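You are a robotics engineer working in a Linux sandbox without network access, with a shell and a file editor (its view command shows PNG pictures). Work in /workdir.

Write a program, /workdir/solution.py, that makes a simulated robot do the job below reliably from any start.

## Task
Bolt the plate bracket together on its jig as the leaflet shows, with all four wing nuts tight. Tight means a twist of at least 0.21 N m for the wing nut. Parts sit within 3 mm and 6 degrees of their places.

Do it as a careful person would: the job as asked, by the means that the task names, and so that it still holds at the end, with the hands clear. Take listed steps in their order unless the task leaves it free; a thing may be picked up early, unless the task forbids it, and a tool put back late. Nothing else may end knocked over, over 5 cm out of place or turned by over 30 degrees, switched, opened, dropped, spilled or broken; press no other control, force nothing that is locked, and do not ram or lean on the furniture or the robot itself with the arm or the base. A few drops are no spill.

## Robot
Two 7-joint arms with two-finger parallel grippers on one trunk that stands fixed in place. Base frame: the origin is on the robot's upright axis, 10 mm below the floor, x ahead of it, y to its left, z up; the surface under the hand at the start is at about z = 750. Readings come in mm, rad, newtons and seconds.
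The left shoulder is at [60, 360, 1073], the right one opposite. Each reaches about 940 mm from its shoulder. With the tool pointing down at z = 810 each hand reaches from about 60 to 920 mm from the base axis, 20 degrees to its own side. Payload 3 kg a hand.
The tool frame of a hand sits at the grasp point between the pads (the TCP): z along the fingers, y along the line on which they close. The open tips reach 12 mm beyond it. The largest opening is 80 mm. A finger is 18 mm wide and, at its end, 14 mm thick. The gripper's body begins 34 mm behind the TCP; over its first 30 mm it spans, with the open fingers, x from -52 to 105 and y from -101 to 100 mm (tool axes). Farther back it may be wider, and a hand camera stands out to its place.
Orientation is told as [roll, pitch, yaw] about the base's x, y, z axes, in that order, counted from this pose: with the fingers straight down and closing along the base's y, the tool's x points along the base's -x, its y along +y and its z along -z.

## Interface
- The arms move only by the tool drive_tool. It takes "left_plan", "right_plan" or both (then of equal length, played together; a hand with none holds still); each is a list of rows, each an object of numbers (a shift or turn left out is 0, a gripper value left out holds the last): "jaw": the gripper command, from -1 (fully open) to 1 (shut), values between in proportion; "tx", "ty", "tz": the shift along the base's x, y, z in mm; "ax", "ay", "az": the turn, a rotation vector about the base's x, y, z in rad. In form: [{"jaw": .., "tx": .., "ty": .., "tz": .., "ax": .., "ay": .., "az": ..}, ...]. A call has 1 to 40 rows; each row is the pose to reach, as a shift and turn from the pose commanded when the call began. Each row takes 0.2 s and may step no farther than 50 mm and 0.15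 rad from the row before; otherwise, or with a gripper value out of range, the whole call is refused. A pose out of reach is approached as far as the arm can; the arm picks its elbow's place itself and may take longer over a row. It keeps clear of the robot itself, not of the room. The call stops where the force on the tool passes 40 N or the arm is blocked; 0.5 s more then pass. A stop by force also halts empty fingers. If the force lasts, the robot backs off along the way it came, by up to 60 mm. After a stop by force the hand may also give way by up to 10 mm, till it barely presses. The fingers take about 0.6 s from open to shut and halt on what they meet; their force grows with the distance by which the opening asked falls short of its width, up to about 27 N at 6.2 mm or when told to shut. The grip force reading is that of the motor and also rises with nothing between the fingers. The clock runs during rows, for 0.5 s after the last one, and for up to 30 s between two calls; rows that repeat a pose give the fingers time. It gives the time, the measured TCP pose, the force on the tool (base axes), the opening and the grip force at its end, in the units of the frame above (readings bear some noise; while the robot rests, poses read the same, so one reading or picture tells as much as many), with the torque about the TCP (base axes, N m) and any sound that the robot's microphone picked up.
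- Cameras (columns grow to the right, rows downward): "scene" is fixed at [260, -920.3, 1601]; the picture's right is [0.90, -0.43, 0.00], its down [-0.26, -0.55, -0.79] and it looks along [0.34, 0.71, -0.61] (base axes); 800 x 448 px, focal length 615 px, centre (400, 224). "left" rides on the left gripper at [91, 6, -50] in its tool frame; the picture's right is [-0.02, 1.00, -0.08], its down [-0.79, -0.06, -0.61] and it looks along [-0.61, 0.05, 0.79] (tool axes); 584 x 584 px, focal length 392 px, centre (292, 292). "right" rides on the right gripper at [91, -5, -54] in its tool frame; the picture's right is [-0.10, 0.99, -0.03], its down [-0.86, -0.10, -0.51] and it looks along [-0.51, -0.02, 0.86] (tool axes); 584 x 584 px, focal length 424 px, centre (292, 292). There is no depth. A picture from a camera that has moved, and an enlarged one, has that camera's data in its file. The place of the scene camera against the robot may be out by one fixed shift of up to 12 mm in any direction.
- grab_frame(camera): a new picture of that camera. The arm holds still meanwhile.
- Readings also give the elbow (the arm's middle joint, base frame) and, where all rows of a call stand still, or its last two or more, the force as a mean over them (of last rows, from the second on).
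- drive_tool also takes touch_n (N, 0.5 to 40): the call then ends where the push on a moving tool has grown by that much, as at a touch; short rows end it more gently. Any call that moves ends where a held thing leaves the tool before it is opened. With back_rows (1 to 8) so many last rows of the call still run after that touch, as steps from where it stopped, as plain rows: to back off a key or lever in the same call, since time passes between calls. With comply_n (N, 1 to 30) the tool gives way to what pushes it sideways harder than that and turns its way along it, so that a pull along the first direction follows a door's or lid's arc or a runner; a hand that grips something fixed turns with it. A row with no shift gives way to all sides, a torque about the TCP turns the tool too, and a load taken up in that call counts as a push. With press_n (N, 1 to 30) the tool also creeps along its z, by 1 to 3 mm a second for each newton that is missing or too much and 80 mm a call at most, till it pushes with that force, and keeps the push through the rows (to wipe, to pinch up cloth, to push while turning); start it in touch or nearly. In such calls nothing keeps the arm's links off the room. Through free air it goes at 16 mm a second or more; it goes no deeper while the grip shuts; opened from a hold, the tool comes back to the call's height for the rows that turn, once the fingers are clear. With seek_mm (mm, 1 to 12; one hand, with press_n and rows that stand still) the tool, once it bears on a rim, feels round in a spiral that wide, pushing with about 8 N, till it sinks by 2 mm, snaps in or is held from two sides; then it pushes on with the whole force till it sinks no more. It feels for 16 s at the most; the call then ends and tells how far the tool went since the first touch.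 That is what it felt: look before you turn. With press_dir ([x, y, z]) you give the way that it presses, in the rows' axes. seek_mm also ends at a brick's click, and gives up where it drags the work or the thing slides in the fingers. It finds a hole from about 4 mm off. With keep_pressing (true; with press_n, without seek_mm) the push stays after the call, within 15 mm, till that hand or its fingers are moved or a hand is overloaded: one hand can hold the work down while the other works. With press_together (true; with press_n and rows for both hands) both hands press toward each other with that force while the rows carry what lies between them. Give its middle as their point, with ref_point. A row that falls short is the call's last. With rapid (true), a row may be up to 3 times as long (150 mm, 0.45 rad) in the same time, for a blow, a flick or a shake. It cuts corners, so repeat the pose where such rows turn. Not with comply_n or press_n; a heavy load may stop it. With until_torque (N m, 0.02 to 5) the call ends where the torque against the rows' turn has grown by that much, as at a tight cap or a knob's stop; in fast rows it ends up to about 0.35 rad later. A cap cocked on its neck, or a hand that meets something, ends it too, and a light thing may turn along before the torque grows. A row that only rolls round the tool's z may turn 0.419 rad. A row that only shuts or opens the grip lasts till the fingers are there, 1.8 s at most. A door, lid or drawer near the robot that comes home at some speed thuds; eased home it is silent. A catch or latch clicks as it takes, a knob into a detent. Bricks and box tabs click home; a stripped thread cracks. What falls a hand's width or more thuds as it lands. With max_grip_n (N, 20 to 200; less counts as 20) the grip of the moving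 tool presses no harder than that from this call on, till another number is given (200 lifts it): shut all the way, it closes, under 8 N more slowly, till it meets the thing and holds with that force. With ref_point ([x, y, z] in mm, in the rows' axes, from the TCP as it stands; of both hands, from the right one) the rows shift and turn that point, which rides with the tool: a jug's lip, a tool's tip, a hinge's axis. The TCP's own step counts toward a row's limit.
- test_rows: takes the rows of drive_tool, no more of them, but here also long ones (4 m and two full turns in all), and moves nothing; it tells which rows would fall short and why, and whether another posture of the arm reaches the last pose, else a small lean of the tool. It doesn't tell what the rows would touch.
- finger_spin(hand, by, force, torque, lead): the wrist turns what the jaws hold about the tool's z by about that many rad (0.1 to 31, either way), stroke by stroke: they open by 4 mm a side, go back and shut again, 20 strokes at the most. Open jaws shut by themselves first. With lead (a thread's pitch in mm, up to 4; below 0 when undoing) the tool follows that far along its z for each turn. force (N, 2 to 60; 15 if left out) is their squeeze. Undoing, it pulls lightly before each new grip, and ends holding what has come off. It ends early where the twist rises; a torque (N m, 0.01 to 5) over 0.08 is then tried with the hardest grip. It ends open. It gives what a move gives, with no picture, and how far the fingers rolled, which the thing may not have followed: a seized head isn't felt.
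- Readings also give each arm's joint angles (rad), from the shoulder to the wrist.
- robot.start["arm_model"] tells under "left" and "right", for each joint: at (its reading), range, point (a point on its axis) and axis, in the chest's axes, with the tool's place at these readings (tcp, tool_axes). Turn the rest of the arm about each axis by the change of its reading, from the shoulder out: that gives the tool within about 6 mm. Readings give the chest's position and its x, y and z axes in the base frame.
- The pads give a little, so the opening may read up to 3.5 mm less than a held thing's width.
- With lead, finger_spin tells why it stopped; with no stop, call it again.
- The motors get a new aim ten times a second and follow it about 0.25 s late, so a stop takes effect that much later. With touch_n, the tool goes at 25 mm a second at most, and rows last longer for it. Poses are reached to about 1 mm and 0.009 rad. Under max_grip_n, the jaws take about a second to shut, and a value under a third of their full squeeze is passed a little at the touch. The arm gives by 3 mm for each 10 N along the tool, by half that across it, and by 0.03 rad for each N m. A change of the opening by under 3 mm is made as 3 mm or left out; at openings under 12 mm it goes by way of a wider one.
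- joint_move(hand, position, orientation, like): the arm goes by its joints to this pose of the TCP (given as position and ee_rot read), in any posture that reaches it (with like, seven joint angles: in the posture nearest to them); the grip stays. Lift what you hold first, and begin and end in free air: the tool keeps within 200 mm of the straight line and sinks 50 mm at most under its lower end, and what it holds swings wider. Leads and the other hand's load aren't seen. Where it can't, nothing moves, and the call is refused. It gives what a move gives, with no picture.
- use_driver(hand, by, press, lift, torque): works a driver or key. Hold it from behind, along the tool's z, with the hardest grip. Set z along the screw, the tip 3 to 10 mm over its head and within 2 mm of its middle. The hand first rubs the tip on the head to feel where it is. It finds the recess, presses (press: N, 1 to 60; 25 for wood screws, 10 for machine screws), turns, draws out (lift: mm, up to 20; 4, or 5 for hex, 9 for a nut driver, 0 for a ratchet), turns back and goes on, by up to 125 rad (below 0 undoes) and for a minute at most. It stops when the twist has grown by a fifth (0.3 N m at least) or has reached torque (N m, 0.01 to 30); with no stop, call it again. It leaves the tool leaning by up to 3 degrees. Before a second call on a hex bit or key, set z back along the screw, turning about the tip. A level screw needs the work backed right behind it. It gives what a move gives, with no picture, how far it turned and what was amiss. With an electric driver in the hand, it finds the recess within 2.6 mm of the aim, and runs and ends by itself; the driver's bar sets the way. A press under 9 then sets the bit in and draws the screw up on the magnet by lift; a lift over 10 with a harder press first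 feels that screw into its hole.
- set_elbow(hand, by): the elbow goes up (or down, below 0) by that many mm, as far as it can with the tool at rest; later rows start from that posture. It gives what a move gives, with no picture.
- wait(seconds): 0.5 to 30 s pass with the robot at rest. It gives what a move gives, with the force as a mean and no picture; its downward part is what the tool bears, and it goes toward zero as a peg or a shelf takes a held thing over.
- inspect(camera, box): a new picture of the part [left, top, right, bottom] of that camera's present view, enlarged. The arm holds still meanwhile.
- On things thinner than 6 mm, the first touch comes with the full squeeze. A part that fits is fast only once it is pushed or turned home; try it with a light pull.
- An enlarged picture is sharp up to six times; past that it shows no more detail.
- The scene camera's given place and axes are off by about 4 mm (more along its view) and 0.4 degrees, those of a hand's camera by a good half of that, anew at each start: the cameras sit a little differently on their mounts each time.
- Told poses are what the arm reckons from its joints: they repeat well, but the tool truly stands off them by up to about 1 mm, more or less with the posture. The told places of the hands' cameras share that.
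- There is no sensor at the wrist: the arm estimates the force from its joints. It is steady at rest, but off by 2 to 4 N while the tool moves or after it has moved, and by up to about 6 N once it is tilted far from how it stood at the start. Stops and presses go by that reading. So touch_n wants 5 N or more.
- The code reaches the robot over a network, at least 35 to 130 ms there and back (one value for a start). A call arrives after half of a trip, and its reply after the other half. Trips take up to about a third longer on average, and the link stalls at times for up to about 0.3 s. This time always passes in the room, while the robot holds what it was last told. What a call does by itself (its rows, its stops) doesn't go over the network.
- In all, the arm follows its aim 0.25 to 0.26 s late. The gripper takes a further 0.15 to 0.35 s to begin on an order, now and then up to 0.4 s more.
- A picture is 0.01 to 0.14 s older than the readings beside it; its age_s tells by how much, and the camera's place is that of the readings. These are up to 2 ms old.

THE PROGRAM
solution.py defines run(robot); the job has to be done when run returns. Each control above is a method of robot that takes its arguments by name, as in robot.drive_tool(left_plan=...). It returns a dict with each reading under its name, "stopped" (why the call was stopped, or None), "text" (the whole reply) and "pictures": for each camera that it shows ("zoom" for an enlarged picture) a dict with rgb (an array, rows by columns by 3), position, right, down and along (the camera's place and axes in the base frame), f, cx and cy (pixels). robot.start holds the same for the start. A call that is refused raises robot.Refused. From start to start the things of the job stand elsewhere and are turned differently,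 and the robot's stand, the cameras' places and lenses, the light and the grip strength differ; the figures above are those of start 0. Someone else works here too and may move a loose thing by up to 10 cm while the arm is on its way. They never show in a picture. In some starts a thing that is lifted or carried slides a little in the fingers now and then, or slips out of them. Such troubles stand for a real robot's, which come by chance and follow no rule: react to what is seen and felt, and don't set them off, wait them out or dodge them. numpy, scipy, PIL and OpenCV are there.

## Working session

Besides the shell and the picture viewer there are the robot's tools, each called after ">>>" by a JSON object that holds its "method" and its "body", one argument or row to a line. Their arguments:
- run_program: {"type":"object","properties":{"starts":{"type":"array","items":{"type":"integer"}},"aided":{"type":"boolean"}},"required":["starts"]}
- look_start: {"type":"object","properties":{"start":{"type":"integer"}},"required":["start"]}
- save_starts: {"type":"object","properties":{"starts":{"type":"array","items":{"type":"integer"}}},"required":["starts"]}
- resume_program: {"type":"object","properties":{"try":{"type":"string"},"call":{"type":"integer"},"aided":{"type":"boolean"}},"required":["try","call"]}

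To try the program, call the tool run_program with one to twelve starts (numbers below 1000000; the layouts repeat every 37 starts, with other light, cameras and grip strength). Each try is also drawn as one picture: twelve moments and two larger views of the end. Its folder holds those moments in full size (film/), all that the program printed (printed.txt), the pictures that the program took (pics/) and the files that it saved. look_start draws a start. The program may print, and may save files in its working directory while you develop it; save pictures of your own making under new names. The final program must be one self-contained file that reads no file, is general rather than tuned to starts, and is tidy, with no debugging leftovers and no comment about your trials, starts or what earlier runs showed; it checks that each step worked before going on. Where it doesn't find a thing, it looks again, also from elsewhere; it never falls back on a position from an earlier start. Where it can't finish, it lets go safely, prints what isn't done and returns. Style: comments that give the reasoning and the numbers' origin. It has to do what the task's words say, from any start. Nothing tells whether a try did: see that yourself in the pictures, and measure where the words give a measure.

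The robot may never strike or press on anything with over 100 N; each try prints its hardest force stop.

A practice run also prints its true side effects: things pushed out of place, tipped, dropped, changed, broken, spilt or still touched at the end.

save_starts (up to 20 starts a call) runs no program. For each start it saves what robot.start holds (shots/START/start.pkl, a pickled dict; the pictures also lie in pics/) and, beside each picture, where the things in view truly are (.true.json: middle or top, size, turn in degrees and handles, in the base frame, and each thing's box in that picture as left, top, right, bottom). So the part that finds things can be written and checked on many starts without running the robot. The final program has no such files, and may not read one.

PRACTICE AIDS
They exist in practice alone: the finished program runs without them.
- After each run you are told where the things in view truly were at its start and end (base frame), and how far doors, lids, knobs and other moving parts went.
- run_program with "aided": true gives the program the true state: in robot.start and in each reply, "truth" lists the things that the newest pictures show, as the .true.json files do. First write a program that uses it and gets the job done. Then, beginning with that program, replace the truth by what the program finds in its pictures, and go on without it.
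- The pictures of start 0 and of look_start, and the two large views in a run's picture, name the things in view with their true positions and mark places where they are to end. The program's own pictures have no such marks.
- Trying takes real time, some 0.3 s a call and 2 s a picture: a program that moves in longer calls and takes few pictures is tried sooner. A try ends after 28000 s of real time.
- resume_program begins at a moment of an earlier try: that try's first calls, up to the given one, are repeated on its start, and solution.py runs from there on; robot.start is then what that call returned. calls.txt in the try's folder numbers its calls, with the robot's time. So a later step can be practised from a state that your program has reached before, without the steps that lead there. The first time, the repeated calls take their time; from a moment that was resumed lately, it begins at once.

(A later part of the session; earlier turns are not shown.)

```bash
cd /workdir && ls && wc -l src/*.py && ls runs 2>/dev/null | tail -30
```

```text
build.sh
dev.py
e1.py
e2.py
e3.py
e4.py
e5.py
e6.py
e7.py
e8.py
ed.py
ends.py
extra.py
lg
lib0.py
m1.py
mont.py
ortho.py
p1.py
pics
runs
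sb
shots
slips.py
solution.py
src
st.py
start0
t1.py
t10.py
t11.py
t12.py
t13.py
t14.py
t15.py
t16.py
t17.py
t2.py
t3.py
t4.py
t5.py
t6.py
t7.py
t8.py
t9.py
tmp
tr
tw.py
x0.py
x1.py
zdebug.py
    96 src/a_base.py
    89 src/b_shape.py
   163 src/c_kit.py
   298 src/d_view.py
   200 src/e_arm.py
   236 src/f_bench.py
   310 src/g_plan.py
   300 src/h_look.py
   291 src/i_job.py
   256 src/j_run.py
  2239 total
062_start340
063_start371
063_start374
063_start376
064_start412
064_start416
064_start419
064_start421
064_start422
064_start423
064_start425
064_start426
065_start419
066_start20
066_start21
066_start22
066_start23
066_start24
066_start25
066_start26
066_start27
067_start28
067_start29
067_start30
067_start31
067_start32
067_start33
067_start34
067_start35
067_start36
```

```bash
cd /workdir && cat src/a_base.py src/b_shape.py src/c_kit.py
```

```text
"""Bolts the plate bracket together on its jig.

The leaflet's order: four bolts head down into the jig's sockets, a plate, the felt liner,
four spacers, the second plate, four washers, and four wing nuts, which are then tightened.

The hand cameras find things by fitting models of them to the edges in their pictures. A list
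of what lies where is kept, and each move is planned from it: measure a part, take it, and fit
it, or first set it down upright or at a better place. A step that doesn't work out raises a
Setback; the hand is then emptied, the bench is looked at again, and the next move is planned.
"""

import collections
import contextlib
import copy
import functools
import itertools

import cv2
import numpy as np
from scipy.ndimage import maximum_filter1d
from scipy.optimize import least_squares, linprog
from scipy.spatial.transform import Rotation

# ---------------------------------------------------------------------------
# Poses: 4x4 matrices in the base frame, mm and rad.
# ---------------------------------------------------------------------------

UP = np.array([0.0, 0.0, 1.0])
DEG = np.pi / 180


def shift(x, y=None, z=None):
    pose = np.eye(4)
    pose[:3, 3] = x if y is None else (x, y, z)
    return pose


def turn(x, y=None, z=None):
    pose = np.eye(4)
    pose[:3, :3] = cv2.Rodrigues(np.array(x if y is None else (x, y, z), float))[0]
    return pose


def inverse(pose):
    back = np.eye(4)
    back[:3, :3] = pose[:3, :3].T
    back[:3, 3] = -pose[:3, :3].T @ pose[:3, 3]
    return back


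def apply(pose, points):
    return np.asarray(points, float) @ pose[:3, :3].T + pose[:3, 3]


def rotvec(pose):
    return Rotation.from_matrix(pose[:3, :3]).as_rotvec()


def placed(pose, point):
    """The pose's orientation at another point."""
    pose = pose.copy()
    pose[:3, 3] = point
    return pose


def about(point, rotation):
    """The motion that turns things about a point."""
    return shift(point) @ rotation @ shift(-np.asarray(point))


def unit(vector):
    return vector / np.maximum(np.linalg.norm(vector, axis=-1, keepdims=True), 1e-9)


def wrap(angle, period=2 * np.pi):
    return (angle + period / 2) % period - period / 2


def heading(vector):
    return np.arctan2(vector[1], vector[0])


def tilt(pose):
    return np.arccos(np.clip(pose[2, 2], -1, 1))


def aligning(a, b):
    """The shortest turn that takes direction a to direction b."""
    axis = np.cross(a, b)
    return turn(unit(axis) * np.arctan2(np.linalg.norm(axis), np.dot(a, b)))


DOWN = turn(0, np.pi, 0)  # fingers straight down, hand camera on the robot's side
YAWS = [turn(0, 0, k * 15 * DEG) for k in range(24)]


# ---------------------------------------------------------------------------
# Shapes: unions of convex solids, with the edges that a camera can see.
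# ---------------------------------------------------------------------------

def ring(radius, z, corners=24, x=0.0, y=0.0):
    angles = np.arange(corners) * 2 * np.pi / corners
    return np.c_[x + radius * np.cos(angles), y + radius * np.sin(angles), np.full(corners, z)]


def oblong(half_x, half_y, z, radius=0.0, x=0.0, y=0.0):
    """A rectangle, its corners rounded by the radius."""
    points = []
    for quarter, (sx, sy) in enumerate(((1, 1), (-1, 1), (-1, -1), (1, -1))):
        for angle in (quarter + np.linspace(0, 1, 5 if radius else 1)) * np.pi / 2:
            points.append((x + sx * (half_x - radius) + radius * np.cos(angle),
                           y + sy * (half_y - radius) + radius * np.sin(angle), z))
    return np.array(points)


def prism(outline, height):
    return outline, outline + height * UP


def block(xs, ys, zs):
    return prism(oblong(np.ptp(xs) / 2, np.ptp(ys) / 2, min(zs), 0, np.mean(xs), np.mean(ys)), np.ptp(zs))


class Shape:
    """Solids are pairs of outlines joined corner by corner. Rims are outlines
    drawn on a face (the mouths of holes), each with that face's normal."""

    def __init__(self, solids, rims=(), spacing=0.8):
        self.solids, self.rims, self.spacing = solids, rims, spacing
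        self.planes = []
        edges = []
        for low, high in solids:
            middle = (low.mean(0) + high.mean(0)) / 2
            low_next, high_next = np.roll(low, -1, 0), np.roll(high, -1, 0)
            sides = unit(np.cross(low_next - low, high - low))
            sides *= np.sign(np.sum(sides * (low - middle), 1))[:, None]
            cap = unit(np.cross(low, low_next).sum(0))
            cap *= np.sign(cap @ (high[0] - middle))
            self.planes.append((np.vstack([sides, cap, -cap]),
                                np.r_[np.sum(sides * low, 1), cap @ high[0], -cap @ low[0]]))
            for i, side in enumerate(sides):
                edges += [(low[i], low_next[i], side, -cap), (high[i], high_next[i], side, cap),
                          (low[i], high[i], side, sides[i - 1])]
        for outline, normal in rims:
            edges += [(a, b, normal, np.zeros(3)) for a, b in zip(outline, np.roll(outline, -1, 0))]
        samples = []
        for a, b, one, other in edges:
            count = max(1, round(np.linalg.norm(b - a) / spacing))
            samples += [(a + (b - a) * (k + 0.5) / count, unit(b - a), one, other) for k in range(count)]
        self.points, self.tangents, self.one, self.other = np.array(samples).transpose(1, 0, 2)
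        self.sharp = np.sum(self.one * self.other, 1) < np.cos(40 * DEG)
        self.corners = np.vstack([np.vstack(solid) for solid in solids])
        self.middle = (self.corners.min(0) + self.corners.max(0)) / 2
        self.radius = np.linalg.norm(self.corners - self.middle, axis=1).max()

    def hides(self, points, eye):
        """Which points have a solid between them and the eye (all in the shape's frame)."""
        hidden = np.zeros(len(points), bool)
        for normals, offsets in self.planes:
            room = offsets - 0.03 - points @ normals.T  # shrunk, so that no edge hides itself
            rate = (eye - points) @ normals.T
            crossing = room / np.where(np.abs(rate) < 1e-9, 1e-9, rate)
            hidden |= np.where(rate < 0, crossing, 0).max(1) < np.where(rate < 0, 1, crossing).min(1)
        return hidden

    def distance(self, points):
        """A lower bound of each point's distance from the shape; below 0 inside."""
        return np.min([(points @ normals.T - offsets).max(1) for normals, offsets in self.planes], 0)

    def edges(self, pose, eye):
        """Points and tangents of the outline and the creases seen from the eye."""
        eye = apply(inverse(pose), eye)
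        one = np.sum((eye - self.points) * self.one, 1) > 0
        other = np.sum((eye - self.points) * self.other, 1) > 0
        seen = np.flatnonzero((one ^ other) | (self.sharp & one & other))
        seen = seen[~self.hides(self.points[seen], eye)]
        # Edges seen end-on would crowd into a few pixels and count many times over.
        cells = np.round(unit(self.points[seen] - eye) * np.linalg.norm(self.middle - eye) / (0.7 * self.spacing))
        seen = seen[np.sort(np.unique(cells @ (1, 1e4, 1e8), return_index=True)[1])]
        return apply(pose, self.points[seen]), self.tangents[seen] @ pose[:3, :3].T

    def ragged(self, pose):
        return False


# ---------------------------------------------------------------------------
# The kit, measured in close-up pictures. A part's frame has its origin in the
# middle of its foot and z up as it is assembled. The board's frame lies on the
# board's top under the middle of the jig, y along the row of sockets.
# ---------------------------------------------------------------------------

HEX = 1 / np.sqrt(3)  # a hexagon's corner radius for each mm across its flats
STATIONS = (-90.0, -30.0, 30.0, 90.0)  # sockets along the jig, holes along the plates
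TABLE = -9.0
TABLE_EDGE = -255.0
TABLE_END = 580.0
JIG_TOP = 10.0
SOCKET_TOP = 21.6
SOCKET_FLOOR = 17.8
REST_TOP = 14.0
PEG_TOP = 9.7
BOLT_LENGTH = 38.8
BRACKET_TOP = 73.0  # that of a wing nut on its bolt's tip
PITCH = 1.0  # of an M6 thread
PEGS = [shift(-86, -170 - 58 * k, 0) for k in range(4)]
WOOD_RINGS = [shift(55, -170 - 58 * k, 0) for k in range(4)]
CRADLES = [shift(-136, 0, REST_TOP)] + [shift(-40, y, REST_TOP) @ turn(0, 0, np.pi / 2) for y in (200, 310)]
RESTS = [cradle @ shift(0, y, -REST_TOP) for cradle in CRADLES for y in (-60, 60)]  # two bear each sheet
LABEL = oblong(9, 60, 0, 0, -210.5)
SLOT_RIMS = [oblong(2.5, 15, 3, 2.4, x, y) for x in (-17, 17) for y in (-60, 60)]
WING = np.array([(4, 1.1), (10.9, 3.3), (16.1, 11.1), (15.3, 14.8), (13.4, 16.5), (9.1, 15.9), (4, 6.1)])


def tube(radius, bore, height):
    """The solid and the two rims of a bored cylinder."""
    return [prism(ring(radius, 0), height)], [(ring(bore, 0), -UP), (ring(bore, height), UP)]


def sheet(thickness, slots):
    holes = [ring(3.6, thickness, 24, 0, y) for y in STATIONS]
    return Shape([prism(oblong(28, 104, 0, 9), thickness)], [(rim, UP) for rim in holes + slots], 2.0)


def wing_nut():
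    hub, rims = tube(6.5, 3.25, 8.0)
    wings = [tuple(np.c_[side * WING[:, 0], np.full(len(WING), y), WING[:, 1]] for y in (-1.27, 1.27))
             for side in (1, -1)]
    return Shape(hub + wings, rims)


def bolt_end(length, radius=3.0):
    """The chamfered end of a bolt's shank, as far as it stands out."""
    chamfer = ring(radius, BOLT_LENGTH + 2 - radius)
    return [(ring(radius, BOLT_LENGTH - length), chamfer), (chamfer, ring(2, BOLT_LENGTH))]


class BoltShape(Shape):
    """A camera sees into a lying bolt's thread: the outline is ragged, and slimmer on average."""

    def __init__(self):
        head = [prism(ring(10 * HEX, 0, 6), 3.9)]
        super().__init__(head + bolt_end(BOLT_LENGTH - 3.9))
        self.slim = Shape(head + bolt_end(BOLT_LENGTH - 3.9, 2.7))

    def ragged(self, pose):
        return abs(pose[2, 2]) < 0.8

    def edges(self, pose, eye):
        return self.slim.edges(pose, eye) if self.ragged(pose) else super().edges(pose, eye)

    @staticmethod
    def thread(pose, eye):
        """Points all over the shank, and the way that the thread runs there."""
        across = np.tile(unit(np.cross(pose[:3, 2], pose[:3, 3] - eye)), (70, 1))
        axis = apply(pose, np.outer(np.linspace(6, BOLT_LENGTH - 2, 70), UP))
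        return axis + np.resize((-1.6, 0, 1.6), (70, 1)) * across, across


def leaflet():
    """A card that leans back, with the frame and the dark panel that are printed on it."""
    lean = turn(0, -60 * DEG, 0)
    drawn = [oblong(133, 205, 0, 0, 141), oblong(34, 92.5, 0, 0, 46, -102.5)]
    return Shape([tuple(apply(lean, face) for face in block((0, 305), (-214, 214), (-1, 0)))],
                 [(apply(lean, outline), lean[:3, 2]) for outline in drawn], 6)


BOARD = Shape([block((-225, 104), (-389, 389), (TABLE, 0))], [(LABEL, UP)], 2)
JIG = Shape([block((-45, 45), (-120, 120), (0, JIG_TOP))]
            + [prism(ring(10.4, JIG_TOP, 24, 0, y), SOCKET_TOP - JIG_TOP) for y in STATIONS], spacing=4)
BRACKET = Shape([block((-45, 45), (-120, 120), (0, BRACKET_TOP))], spacing=50)
SOCKET = Shape([prism(ring(10.4, JIG_TOP), SOCKET_TOP - JIG_TOP)], [(ring(10.6 * HEX, SOCKET_TOP, 6), UP)], 0.6)
WOOD_RING = Shape(*tube(11, 6.5, 5))
PEG = Shape([prism(ring(5.3, 0), PEG_TOP), prism(ring(2.3, PEG_TOP), 2)])
REST = Shape([block((-18, 18), (-4.2, 4.2), (0, REST_TOP))])
LEAFLET = leaflet()
SLOTS = Shape([prism(rim, 0.01) for rim in SLOT_RIMS], spacing=2)
BOLT_TIP = Shape(bolt_end(6), spacing=0.4)
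BOLT_SHANK = Shape(bolt_end(32))  # as far as it stands out of the first plate
# Bolt and washer are of one metal, so the bolt's end alone is hard to make out on it.
BOLT_IN_WASHER = Shape(bolt_end(6.4) + [prism(ring(9, BOLT_LENGTH - 8), 1.6)],
                       [(ring(3.3, BOLT_LENGTH - 6.4), UP)], 0.5)


class Kind:
    """A kind of part: how many there are, in how many turns about its axis it looks the
    same (24 for round), and how else it can lie or lean, as (tilt, roll) in degrees."""

    def __init__(self, name, shape, count, fold, lying=(), leaning=()):
        self.name, self.shape, self.count, self.fold = name, shape, count, fold
        self.height = shape.corners[:, 2].max()
        yaws = [turn(0, 0, yaw * DEG) for yaw in np.arange(0, 360, 7.5 if self.height > 30 else 15)]
        self.standing = [self.resting(yaw) for yaw in YAWS[:24 // fold]]
        self.lying, self.leaning = ([self.resting(yaw @ turn(0, lean * DEG, 0) @ turn(0, 0, roll * DEG))
                                     for lean, roll in attitudes for yaw in yaws] for attitudes in (lying, leaning))
        self.steady_tilts = np.array([0] + [lean * DEG for lean, _ in lying])

    def rests_level(self, pose, slack=8):
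        """Whether the part could stay in this attitude on a level top, give or take so many degrees."""
        return np.abs(self.steady_tilts - tilt(pose)).min() < slack * DEG

    def resting(self, attitude):
        """The pose with its middle over the origin and its lowest point on z = 0."""
        pose = placed(attitude, 0) @ shift(-self.shape.middle)
        return shift(0, 0, -apply(pose, self.shape.corners)[:, 2].min()) @ pose


BOLT = Kind("bolt", BoltShape(), 4, 6, [(93.4, 30)], [(lean, 30) for lean in (20, 45, 70, 116, 140, 165)])
PLATE = Kind("plate", sheet(3, SLOT_RIMS), 2, 2)
LINER = Kind("liner", sheet(5, []), 1, 2)
SPACER = Kind("spacer", Shape(*tube(9, 3.5, 16)), 4, 24, [(90, 0)], [(lean, 0) for lean in range(15, 90, 15)])
WASHER = Kind("washer", Shape(*tube(9, 3.3, 1.6)), 4, 24, [], [(lean, 0) for lean in range(15, 75, 15)])
NUT = Kind("wing nut", wing_nut(), 4, 2,  # it rests on its hub and one wing, both wings, or the wings alone
           [(90, 73), (90, 90), (90, 107), (120, 90), (180, 0)],
           itertools.product(range(20, 161, 28), range(0, 180, 30)))
SHEETS, SMALL_PARTS = (PLATE, LINER), (BOLT, SPACER, WASHER, NUT)

# A part that is there has about 0.85 of its edges borne out; clutter seldom gives more than 0.45.
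FAINT, HINTED, SEEN, SURE = 0.25, 0.38, 0.5, 0.72


class Part:
    def __init__(self, kind, pose, support, eye=None):
        self.kind, self.shape, self.pose, self.support = kind, kind.shape, pose, support
        self.eye = eye  # as long as it has been seen from one place only
        self.seat = None  # once it is fitted
        self.staged = False  # set down by the robot where it is easy to take
        self.failed_grips = []
        self.stuck = False  # no way to move it was found

    @property
    def middle(self):
        return apply(self.pose, self.shape.middle)

    @property
    def certain(self):
        """Whether one view is proof enough of it."""
        return self.support > SURE and self.kind.rests_level(self.pose)

    @property
    def upright(self):
        return tilt(self.pose) < 25 * DEG or self.kind in (PLATE, LINER, WASHER)

    def among(self, parts):
        """Whether one of the parts is of this one's kind and fills its place."""
        return any(np.linalg.norm(other.middle - self.middle) < 8 + self.shape.radius / 8
                   for other in parts if other.kind is self.kind)
```

```bash
cd /workdir && cat src/d_view.py src/e_arm.py
```

```text
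# ---------------------------------------------------------------------------
# Seeing. Colours and light change and bright metal mirrors its surroundings,
# so things are found by their edges: those are crisp, while shadows and the
# wood's grain are soft.
# ---------------------------------------------------------------------------

def crisp_gradients(image):
    """Colour gradients along columns and rows, less their smooth part."""
    band = cv2.GaussianBlur(image, (0, 0), 1.0) - cv2.GaussianBlur(image, (0, 0), 4.0)
    return cv2.Sobel(band, -1, 1, 0, scale=1 / 8), cv2.Sobel(band, -1, 0, 1, scale=1 / 8)


def sample(image, pixels):
    pixels = (pixels - 0.5).astype(np.float32)  # a pixel's middle is half a pixel in
    return cv2.remap(image, pixels[..., 0], pixels[..., 1], cv2.INTER_LINEAR, borderMode=cv2.BORDER_REPLICATE)


def camera_pose(picture):
    left, _, right = np.linalg.svd(np.c_[picture["right"], picture["down"], picture["along"]])
    pose = shift(picture["position"])
    pose[:3, :3] = left @ right
    return pose


class View:
    """A picture, its camera's pose and the (shape, pose) pairs known to block it."""

    def __init__(self, rgb, focal, centre, pose, screens=()):
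        self.rgb, self.focal, self.centre, self.pose = rgb, focal, np.array(centre), pose
        self.screens = list(screens)
        self.reductions = {}

    @property
    def eye(self):
        return self.pose[:3, 3]

    def gradients(self):
        """Scaled so that 1 is a faint edge: three times the picture's grain."""
        across, down = crisp_gradients(self.rgb.astype(np.float32))
        grain = np.percentile(np.sqrt((across ** 2 + down ** 2).sum(2))[::3, ::3], 40)
        return np.array([across, down]) / max(3 * grain, 0.8)

    def edge_pixels(self):
        """A mask of thin edges, and the direction across the edge at each pixel."""
        across, down = self.gradients
        xx, yy, xy = (across * across).sum(2), (down * down).sum(2), (across * down).sum(2)
        strength, angle = np.sqrt(xx + yy), np.arctan2(2 * xy, xx - yy) / 2
        thin = cv2.Canny(*[(100 * strength * part).astype(np.int16) for part in (np.cos(angle), np.sin(angle))],
                         100, 160, L2gradient=True)
        return (thin > 0) & (strength > 0.3 * cv2.dilate(strength, np.ones((15, 15), np.uint8))), angle

    @property
    def strong_edges(self):
        """Edges without the ragged rims of shadows, which are under 6 grey levels a pixel."""
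        return self.edge_pixels[0] & (np.square(self.gradients).sum((0, 3)) > 2.5 ** 2)

    def masked(self, mask):
        """The view with the edges under a mask left out of any search."""
        view = View(self.rgb, self.focal, self.centre, self.pose, self.screens)
        view.gradients, view.edge_pixels = self.gradients, (self.edge_pixels[0] & (mask == 0), self.edge_pixels[1])
        return view

    def edge_distances(self):
        """For each of 12 directions, the distance (px) to the nearest edge that runs so."""
        edges, angle = self.edge_pixels
        distances = np.array([cv2.distanceTransform(
            (~(edges & (np.abs(wrap(angle - k * np.pi / 12, np.pi)) < 20 * DEG))).astype(np.uint8), cv2.DIST_L2, 3)
            for k in range(12)])
        distances[:, [0, -1]] = distances[:, :, [0, -1]] = 999  # the border stands for all that is beyond it
        return np.minimum(distances, 999)

    def seen_from(self, frame):
        """The same picture, with its poses counted from another frame."""
        view = copy.copy(self)
        view.pose = inverse(frame) @ self.pose
        view.screens = [(shape, inverse(frame) @ pose) for shape, pose in self.screens]
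        return view

    def smoothed(self, shape, pose):
        """The view in which a shape's outline is smooth: pixels of a third of its pitch blur a thread away."""
        factor = round(PITCH / 3 / self.pixel_size(pose[:3, 3]))
        if factor < 2 or not shape.ragged(pose):
            return self
        if factor not in self.reductions:
            self.reductions[factor] = View(cv2.resize(self.rgb, None, None, 1 / factor, 1 / factor, cv2.INTER_AREA),
                                           self.focal / factor, self.centre / factor, self.pose)
        view = self.reductions[factor]
        view.pose, view.screens = self.pose, self.screens
        return view

    def project(self, points):
        local = apply(inverse(self.pose), points)
        return self.centre + self.focal * local[..., :2] / np.maximum(local[..., 2:], 1)

    def fill(self, mask, solids, pose):
        for solid in solids:
            outline = self.project(apply(pose, np.vstack(solid))).clip(-30000, 30000)
            cv2.fillConvexPoly(mask, cv2.convexHull(outline.astype(np.int32)), 1)

    def traced(self, shape, pose, margin):
        """For each of 12 directions, the pixels within the margin (mm) of an edge of the shape that runs about so."""
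        masks = np.zeros((12, *self.rgb.shape[:2]), np.uint8)
        points, tangents = shape.edges(pose, self.eye)
        pixels = self.project(points)
        for point, pixel, direction in itertools.compress(zip(points, pixels, self.directions(points, tangents)),
                                                          self.frames(pixels)):
            for near in np.arange(direction - 1, direction + 2) % 12:
                cv2.circle(masks[near], pixel.astype(int).tolist(), int(1 + margin / self.pixel_size(point)), 1, -1)
        return masks

    def directions(self, points, tangents):
        """In which of the 12 directions edges run in the picture."""
        along = self.project(points + 0.1 * tangents) - self.project(points)
        return np.round(np.arctan2(along[:, 0], -along[:, 1]) * 12 / np.pi).astype(int) % 12

    def frames(self, pixels):
        return np.all((pixels > 4) & (pixels < np.array(self.rgb.shape[1::-1]) - 4), -1)

    def shows(self, points):
        seen = self.frames(self.project(points))
        for shape, pose in self.screens:
            back = inverse(pose)
            seen[seen] = ~shape.hides(apply(back, points[seen]), apply(back, self.eye))
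        return seen

    def edge_offsets(self, shape, pose, reach):
        """For each visible edge point of the shape: the direction across the edge
        and across the line of sight, and how far that way (mm, up to the reach)
        the picture has an edge; NaN where it has none."""
        points, tangents = shape.edges(pose, self.eye)
        seen = self.shows(points)
        points, tangents = points[seen], tangents[seen]
        if not len(points):
            return points, tangents, np.zeros(0)
        sideways = unit(np.cross(tangents, points - self.eye))
        pixels = self.project(points)
        along = unit(self.project(points + 0.1 * tangents) - pixels)
        normals = along[:, ::-1] * (1, -1)
        scale = np.sum((self.project(points + 0.1 * sideways) - pixels) * normals, 1) / 0.1
        span = max(2.0, reach * np.median(np.abs(scale)))
        steps = np.arange(-np.ceil(span) - 1, np.ceil(span) + 2)
        lines = pixels[:, None] + steps[:, None] * normals[:, None]
        across, down = (sample(gradient, lines) for gradient in self.gradients)
        nx, ny = normals.T[:, :, None, None]
        strength = np.linalg.norm(across * nx + down * ny, axis=2)
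        askew = np.linalg.norm(across * ny - down * nx, axis=2)[:, 1:-1]
        before, here, after = strength[:, :-2], strength[:, 1:-1], strength[:, 2:]
        # The filter rings: a strong edge has side lobes of a fifth of its height.
        crest = cv2.dilate(strength, np.ones((1, 13), np.uint8))[:, 1:-1]
        peak = (here >= before) & (here > after) & (here > 1) & (here > 1.5 * askew) & (here > 0.3 * crest)
        merit = peak * np.minimum(here, 4) ** 0.5 * np.exp(-(steps[1:-1] / span) ** 2)
        rows, best = np.arange(len(points)), merit.argmax(1)
        before, here, after = before[rows, best], here[rows, best], after[rows, best]
        found = steps[best + 1] + 0.5 * (before - after) / np.minimum(before - 2 * here + after, -1e-6)
        return points, sideways, np.where(merit[rows, best] > 0, found / scale, np.nan)

    def on_level(self, pixels, z):
        """Where the lines of sight through the pixels meet a height."""
        flat = (np.asarray(pixels, float) - self.centre) / self.focal
        rays = np.concatenate([flat, np.ones_like(flat[..., :1])], -1) @ self.pose[:3, :3].T
        return self.eye + rays * (z - self.eye[2]) / np.minimum(rays[..., 2:], -1e-3)

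    def nearness(self, points, tangents, shifts, slack):
        """For each shift, how near (0 to 1) edge points come to edges in the picture that run their way."""
        seen = np.flatnonzero(self.shows(points))
        if len(seen) < 0.2 * len(points):
            return np.zeros(len(shifts))
        seen = seen[np.linspace(0, len(seen) - 1, 70).astype(int)]
        points, directions = points[seen], self.directions(points[seen], tangents[seen])
        local = (apply(inverse(self.pose), points).T[:, None].astype(np.float32)
                 + (shifts @ self.pose[:3, :3]).T[..., None].astype(np.float32))
        columns, rows = (np.clip(np.float32(self.centre[k]) + np.float32(self.focal) * local[k] / local[2], 0,
                                 self.rgb.shape[1 - k] - 1).astype(int) for k in (0, 1))
        gaps = self.edge_distances[directions, rows, columns] * np.float32(self.pixel_size(points.mean(0)) / slack)
        return np.mean(1 / (1 + gaps ** 2), 1)

    def likeness(self, shape, pose, shifts, slack):
        """For each shift of the pose, how much (0 to 1) the picture looks like the shape."""
        outline = self.smoothed(shape, pose).nearness(*shape.edges(pose, self.eye), shifts, slack)
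        return self.with_thread(outline, shape, pose, shifts)

    def with_thread(self, score, shape, pose, shifts):
        """A lying bolt mirrors what it lies on and has little outline; its thread makes up for that."""
        if shape.ragged(pose):
            return 0.6 * score + 0.4 * self.nearness(*shape.thread(pose, self.eye), shifts, PITCH / 2)
        return score

    def pixel_size(self, point):
        return np.linalg.norm(point - self.eye) / self.focal

    def support(self, shape, pose):
        """The share of the shape's visible edges that the picture bears out. The direction that is
        borne out least counts half: any long straight edge bears out those that run its way."""
        view = self.smoothed(shape, pose)
        slack = max(0.22, 0.9 * view.pixel_size(pose[:3, 3]))
        _, sideways, offsets = view.edge_offsets(shape, pose, slack)
        borne = np.abs(offsets) < slack
        share = borne.sum() / max(len(borne), 20)
        points, tangents = shape.edges(pose, self.eye)
        seen, every = ((across @ self.pose[:3, :3] @ ring(1, 0).T) ** 4
                       for across in (sideways, unit(np.cross(tangents, points - self.eye))))
        shares = share + (borne - share) @ seen / np.maximum(every.sum(0), 1)  # hidden edges count as average
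        return np.max(self.with_thread((shares.mean() + shares.min()) / 2, shape, pose, np.zeros((1, 3))))

    def allows(self, shape, pose):
        """Whether a small part is all in the picture, isn't seen edge-on (any two lines look like
        that) and has few edges on it that aren't its own. Only a bolt has more: its thread."""
        inside = np.zeros(self.rgb.shape[:2], np.uint8)
        self.fill(inside, shape.solids, pose)
        stray, edges = inside * ~self.traced(shape, pose, 1).any(0), self.strong_edges
        plain = stray[edges].sum() <= 0.35 * cv2.dilate(inside, np.ones((5, 5), np.uint8))[edges].sum()
        return (self.frames(self.project(apply(pose, shape.corners))).all() and (plain or shape is BOLT.shape)
                and inside.sum() * self.pixel_size(pose[:3, 3]) ** 2 > 100)


def edge_equations(view, shape, pose, reach):
    """Weighted equations for a small shift and turn of the shape about its middle."""
    points, sideways, offsets = view.edge_offsets(shape, pose, reach)
    found = np.isfinite(offsets)
    points, sideways, offsets = points[found], sideways[found], offsets[found]
    noise = max(reach / 3, 0.5 * view.pixel_size(pose[:3, 3]))
    weights = 1 / np.sqrt(noise ** 2 + offsets ** 2) / 3  # neighbours' errors are alike: 9 count as one
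    return points, sideways * weights[:, None], offsets * weights


def fit(views, shape, guess, doubt, reach=2.0):
    """Move the shape's edges onto the pictures' edges. The doubt is that of the guess:
    three shifts and three turns in the base's axes. Gives the pose and its support."""
    pose, moved = guess, np.zeros(6)
    stiffness = np.diag(1 / np.square(doubt))
    for width in np.repeat(np.geomspace(reach, 0.3, 4), 2):
        middle = apply(pose, shape.middle)
        normal, pull = stiffness.copy(), -stiffness @ moved
        for view in views:
            points, sideways, offsets = edge_equations(view.smoothed(shape, pose), shape, pose, width)
            rows = np.c_[sideways, np.cross(points - middle, sideways)]
            normal += rows.T @ rows
            pull += rows.T @ offsets
        step = np.linalg.solve(normal, pull)
        moved += step
        pose = shift(step[:3]) @ about(middle, turn(step[3:])) @ pose
    return pose, np.mean([view.support(shape, pose) for view in views])


def grid(reach, step, axes=(0, 1)):
    """Shifts that fill a square or a cube along the axes."""
    line = np.arange(-int(reach / step), int(reach / step) + 1) * step
    shifts = np.zeros((len(line) ** len(axes), 3))
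    shifts[:, axes] = list(itertools.product(line, repeat=len(axes)))
    return shifts


def search(views, shape, guesses, shifts, doubt, slack=1.0, tries=4):
    """The best fit among the guessed poses, each tried at all the shifts."""
    ranked = []
    for guess in guesses:
        likeness = sum(view.likeness(shape, guess, shifts, slack) for view in views)
        ranked.append((likeness.max(), shift(shifts[likeness.argmax()]) @ guess))
    ranked.sort(key=lambda entry: -entry[0])
    return max((fit(views, shape, guess, doubt, 1.5 * slack) for _, guess in ranked[:tries]),
               key=lambda result: result[1])


def tumble(views, shape, pose, doubt, spans):
    """Fit a part that may lean on something: try attitudes up to each span (rad) from the best one so far."""
    best = fit(views, shape, pose, doubt, 1)
    for span in spans:
        while best[1] < SURE:
            middle = apply(best[0], shape.middle)
            guesses = [about(middle, turn(angles)) @ best[0]
                       for angles in itertools.product(np.linspace(-span, span, 5), repeat=3)]
            slack = np.sqrt(span * shape.radius / 11)
            other = search(views, shape, guesses, slack * grid(3, 1, range(1 + len(views))), doubt, slack)
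            if other[1] < best[1] + 0.03:
                break
            best = other
    return best


def calibrate(views, shape, sightings):
    """Find the error of a camera's told mount from one landmark's pose as each view has
    it: all lines of sight must meet in one point. Gives the correction and that point."""
    rays = [unit(apply(inverse(view.pose) @ pose, shape.corners.max(0) * UP)) for view, pose in zip(views, sightings)]
    point = np.mean([apply(pose, shape.corners.max(0) * UP) for pose in sightings], 0)

    def misfit(x):
        correction = shift(x[:3]) @ turn(x[3:6])
        misses = [np.cross(ray, apply(inverse(view.pose @ correction), x[6:])) for view, ray in zip(views, rays)]
        # Readings are steady to 0.1 mm; the mount is told to a few mm and 0.25 degrees.
        return np.r_[np.ravel(misses) / 0.15, x[:3] / 4, x[3:6] / 0.004]

    result = least_squares(misfit, np.r_[np.zeros(6), point], loss="soft_l1", f_scale=2)
    return shift(result.x[:3]) @ turn(result.x[3:6]), result.x[6:], result.fun[:-6] * 0.15


# ---------------------------------------------------------------------------
# An arm and its hand. The hand's solids follow the robot's data sheet and pictures of it.
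# ---------------------------------------------------------------------------

def skin(solids, spacing):
    """Points that cover the faces of four-sided solids."""
    points = []
    for low, high in solids:
        counts = [int(np.ceil(np.linalg.norm(corner - low[0]) / spacing)) + 1 for corner in (low[1], low[3], high[0])]
        shares = np.array(list(itertools.product(*[np.linspace(0, 1, count) for count in counts])))
        u, v, w = shares[((shares == 0) | (shares == 1)).any(1)].T[:, :, None]
        points.append(sum(share * (face[0] + u * (face[1] - face[0]) + v * (face[3] - face[0]))
                          for share, face in ((1 - w, low), (w, high))))
    return np.vstack(points)


FINGERTIP = 12.0  # beyond the TCP
PAD_TOP = -6.0  # above it the finger steps back
PAD = 9.0  # half a finger's width
AIM_STEP = np.array([0.8] * 3 + [0.0087] * 3)  # the smallest shifts and turns that the arm makes
FINGER = Shape([block((-PAD, PAD), (0, 14), (PAD_TOP, FINGERTIP)),
                (oblong(11, 6, -36, 0, 0, 21), oblong(10, 4, PAD_TOP, 0, 0, 11.5))], spacing=50)
FINGER_SKIN = np.vstack([skin(FINGER.solids[:1], 3), skin(FINGER.solids[1:], 5)])
BODY_SKIN = np.vstack([skin([(oblong(32, 101, -100, 0), oblong(19, 101, -34, 0)),  # the gripper's body
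                             block((-52, -31), (-18, 18), (-85, -40)),  # its plug
                             block((72, 113), (-26, 26), (-85, -48))], 8),  # the camera
                       skin([block((-48, 48), (-48, 48), (-250, -100))], 16)])  # the wrist


@functools.lru_cache(None)
def finger_skin(opening):
    points = FINGER_SKIN + (0, opening / 2, 0)
    return np.vstack([points, points * (-1, -1, 1)])


SHUT_TIPS = finger_skin(0)[finger_skin(0)[:, 2] == FINGERTIP]


class Setback(Exception):
    """A step went wrong; it may work after another look."""


class Arm:
    def __init__(self, robot, side):
        self.robot, self.side = robot, side
        self.read(robot.start)
        self.aim = self.pose  # the commanded pose, which the rows count from
        self.model = model = robot.start["arm_model"][side]
        self.shoulder = np.add(model["point"][0], robot.start["chest position"])
        self.roll_range = np.sort(np.array(model["range"][6]) * (1 if side == "left" else -1))
        self.wound_back = self.roll_range[1] - 0.8  # the roll from which nuts are turned
        self.easy_posture = self.joints
        picture = robot.start["pictures"].get(side) or robot.grab_frame(camera=side)["pictures"][side]
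        self.mount = inverse(self.pose) @ camera_pose(picture)
        self.focal, self.picture_size = picture["f"], len(picture["rgb"])
        self.correction = np.eye(4)  # of the camera's told mount
        self.stations = {}  # the sockets' poses as this arm's joints reckon them
        self.overview = self.jig_seen = None  # its place to look at the whole jig from, and the jig as seen from there
        self.idle_torques = []  # readings about the vertical with nothing to resist
        self.load = self.grip = self.hold = None  # the part in the hand, how it was taken, its pose in the tool's frame
        self.skyline = None  # the relief that the load is carried over

    def read(self, reply):
        self.pose = shift(reply[self.side + "_position"])
        self.pose[:3, :3] = Rotation.from_euler("xyz", reply[self.side + "_ee_rot"]).as_matrix() @ DOWN[:3, :3]
        self.force = np.array(reply[self.side + "_wrist_force"])
        self.torque = np.array(reply[self.side + "_torque"])
        self.width = reply[self.side + "_width"]
        self.joints = np.array(reply[self.side + "_joint angles"])
        return reply["stopped"]

    def bearing(self, point):
        return heading(point - self.shoulder)

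    def attitude(self, pose):
        """The tool's lean from the vertical (a rotation vector) and its roll about
        its own axis, counted from the arm's bearing as the last joint counts it."""
        lean = aligning(-UP, pose[:3, 2])
        roll = heading(-(inverse(lean) @ pose)[:3, 0]) - self.bearing(pose[:3, 3])
        return rotvec(lean), wrap(roll - self.roll_range.mean()) + self.roll_range.mean()

    @property
    def roll(self):
        return self.attitude(self.aim)[1]

    def posed(self, point, lean=(0, 0, 0), roll=0.0):
        return shift(point) @ turn(lean) @ turn(0, 0, self.bearing(point) + roll) @ DOWN

    def strain(self, pose):
        """0 for a pose that the arm takes with ease, about 1 for each joint near its limit,
        infinite beyond. The wrist lies 207 mm behind the TCP and 88 mm beside the tool's
        axis; upper arm and forearm span 719 mm. Close by, the forearm hangs steeply,
        and the wrist can't bend the tool outward past it."""
        along = pose[:3, 2]
        span = pose[:3, 3] - 207 * along - self.shoulder
        stretch = np.linalg.norm(span - 88 * unit(span - (span @ along) * along))
        roll = self.attitude(pose)[1]
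        spare_roll = min(roll - self.roll_range[0], self.roll_range[1] - roll)
        outward = np.arcsin(along[:2] @ unit(span[:2]))
        if not 240 < stretch < 712 or spare_roll < 0.25 or outward > np.interp(stretch, (300, 700), (10, 50)) * DEG:
            return np.inf
        return np.interp(stretch, (240, 330, 670, 712), (1, 0, 0, 1)) + np.interp(spare_roll, (0.25, 0.8), (1, 0))

    def effort(self, pose):
        """The seconds that it takes to get to a pose."""
        return max(np.linalg.norm(pose[:3, 3] - self.aim[:3, 3]) / 200, abs(self.attitude(pose)[1] - self.roll) / 0.7)

    def drive(self, poses, opening=None, stride=45.0, swing=0.14, rest=0, **options):
        """Go through the poses in rows of at most stride (mm) and swing (rad), then
        stand still for so many rows. Gives why the arm was stopped, or None."""
        path = [self.aim]
        for pose in poses:
            start = path[-1]
            way, angle = pose[:3, 3] - start[:3, 3], rotvec(pose @ inverse(start))
            count = int(max(1, np.ceil(np.linalg.norm(way) / stride), np.ceil(np.linalg.norm(angle) / swing)))
            path += [placed(turn(angle * share) @ start, start[:3, 3] + way * share)
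                     for share in np.arange(1, count + 1) / count]
        path = path[1:] + path[-1:] * rest
        for first in range(0, len(path), 40):
            part = path[first:first + 40]
            rows = [dict(zip(("tx", "ty", "tz", "ax", "ay", "az"),
                             np.r_[pose[:3, 3] - self.aim[:3, 3], rotvec(pose @ inverse(self.aim))].tolist()))
                    for pose in part]
            if opening is not None:
                rows[0]["jaw"] = float(1 - opening / 40)
            stopped = self.read(self.robot.drive_tool(**{self.side + "_plan": rows}, **options))
            self.aim = self.pose if stopped else part[-1]
            if stopped:
                return stopped
        return None

    def error(self, pose):
        return np.r_[pose[:3, 3] - self.pose[:3, 3], rotvec(pose @ inverse(self.pose))]

    def settle_at(self, pose, via=()):
        """Come as near to a pose in free air as the arm's steps allow; the aim keeps the correction."""
        stopped = self.drive([*via, pose], stride=12, rest=2)
        miss = self.error(pose)[:3]
        if not stopped and np.abs(miss[:2]).max() > 0.6:
            stopped = self.drive([shift(miss * (np.abs(miss) > 0.6)) @ pose], rest=2)
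        return stopped

    def spin(self, angle, sink=0.0, step=0.4, opening=None, **options):
        """Roll about the tool's axis, clockwise as seen from above, and sink by so many mm meanwhile."""
        shares = np.linspace(0, 1, 2 + int(abs(angle) / step))[1:]
        poses = [shift(0, 0, -sink * share) @ self.aim @ turn(0, 0, angle * share) for share in shares]
        try:
            return self.drive(poses, opening, swing=0.41, rest=2, **options)
        except self.robot.Refused:  # only rows that the robot counts as pure rolls may be so long
            return self.drive(poses, opening, rest=2, **options)

    @property
    def twisted(self):
        """Near its base the arm may swing its shoulder half round, and then works at its joints' limits."""
        return np.abs(self.joints[[0, 2]]).max() > 1.8

    def tool_at(self, joints):
        """The tool's pose at these joint angles."""
        model, pose = self.model, shift(self.robot.start["chest position"])
        for point, axis, angle in zip(model["point"], model["axis"], joints - model["at"]):
            pose = pose @ about(point, turn(angle * np.array(axis)))
        return pose @ np.r_[np.c_[np.transpose(model["tool_axes"]), model["tcp"]], [(0, 0, 0, 1)]]

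    def swing(self, pose, joints):
        """Go to a pose by the joints, in the posture nearest to these angles, if the robot finds a way."""
        orientation = Rotation.from_matrix((pose @ DOWN)[:3, :3]).as_euler("xyz")
        with contextlib.suppress(self.robot.Refused):
            stopped = self.read(self.robot.joint_move(hand=self.side, position=pose[:3, 3].tolist(),
                                                      orientation=orientation.tolist(), like=joints.tolist()))
            self.aim = self.pose if stopped else pose

    def reached(self, pose):
        """Whether the tool has come to a pose. If not, it is to go on from where it is."""
        there = np.abs(self.error(pose) / AIM_STEP).max() < 6
        self.aim = self.aim if there else self.pose
        return there

    def set_opening(self, opening):
        self.drive([self.aim], opening, rest=2)

    def outline(self):
        """Points of the hand and its load, in the tool's frame."""
        load = [apply(self.hold, self.load.shape.corners)] if self.load else []
        return np.vstack([BODY_SKIN, finger_skin(round(self.width)), *load])

    def fingers(self):
        return [(FINGER, self.pose @ turn(0, 0, angle) @ shift(0, self.width / 2, 0)) for angle in (0, np.pi)]

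    def look(self, points, margin):
        """An enlarged picture of the points with a margin (mm) round them."""
        local = apply(inverse(self.pose @ self.mount @ self.correction), np.atleast_2d(points))
        pixels = self.picture_size / 2 + self.focal * local[:, :2] / local[:, 2:]
        side = np.ptp(pixels, axis=0).max() + 2 * margin * self.focal / local[:, 2].min()
        side = int(np.clip(side, self.picture_size / 6, self.picture_size))  # sharp up to six times
        corner = np.clip((pixels.min(0) + pixels.max(0) - side) / 2, 0, self.picture_size - side).astype(int)
        picture = self.robot.inspect(camera=self.side, box=np.r_[corner, corner + side].tolist())["pictures"]["zoom"]
        return View(picture["rgb"], picture["f"], (picture["cx"], picture["cy"]),
                    camera_pose(picture) @ self.correction, self.fingers())
```

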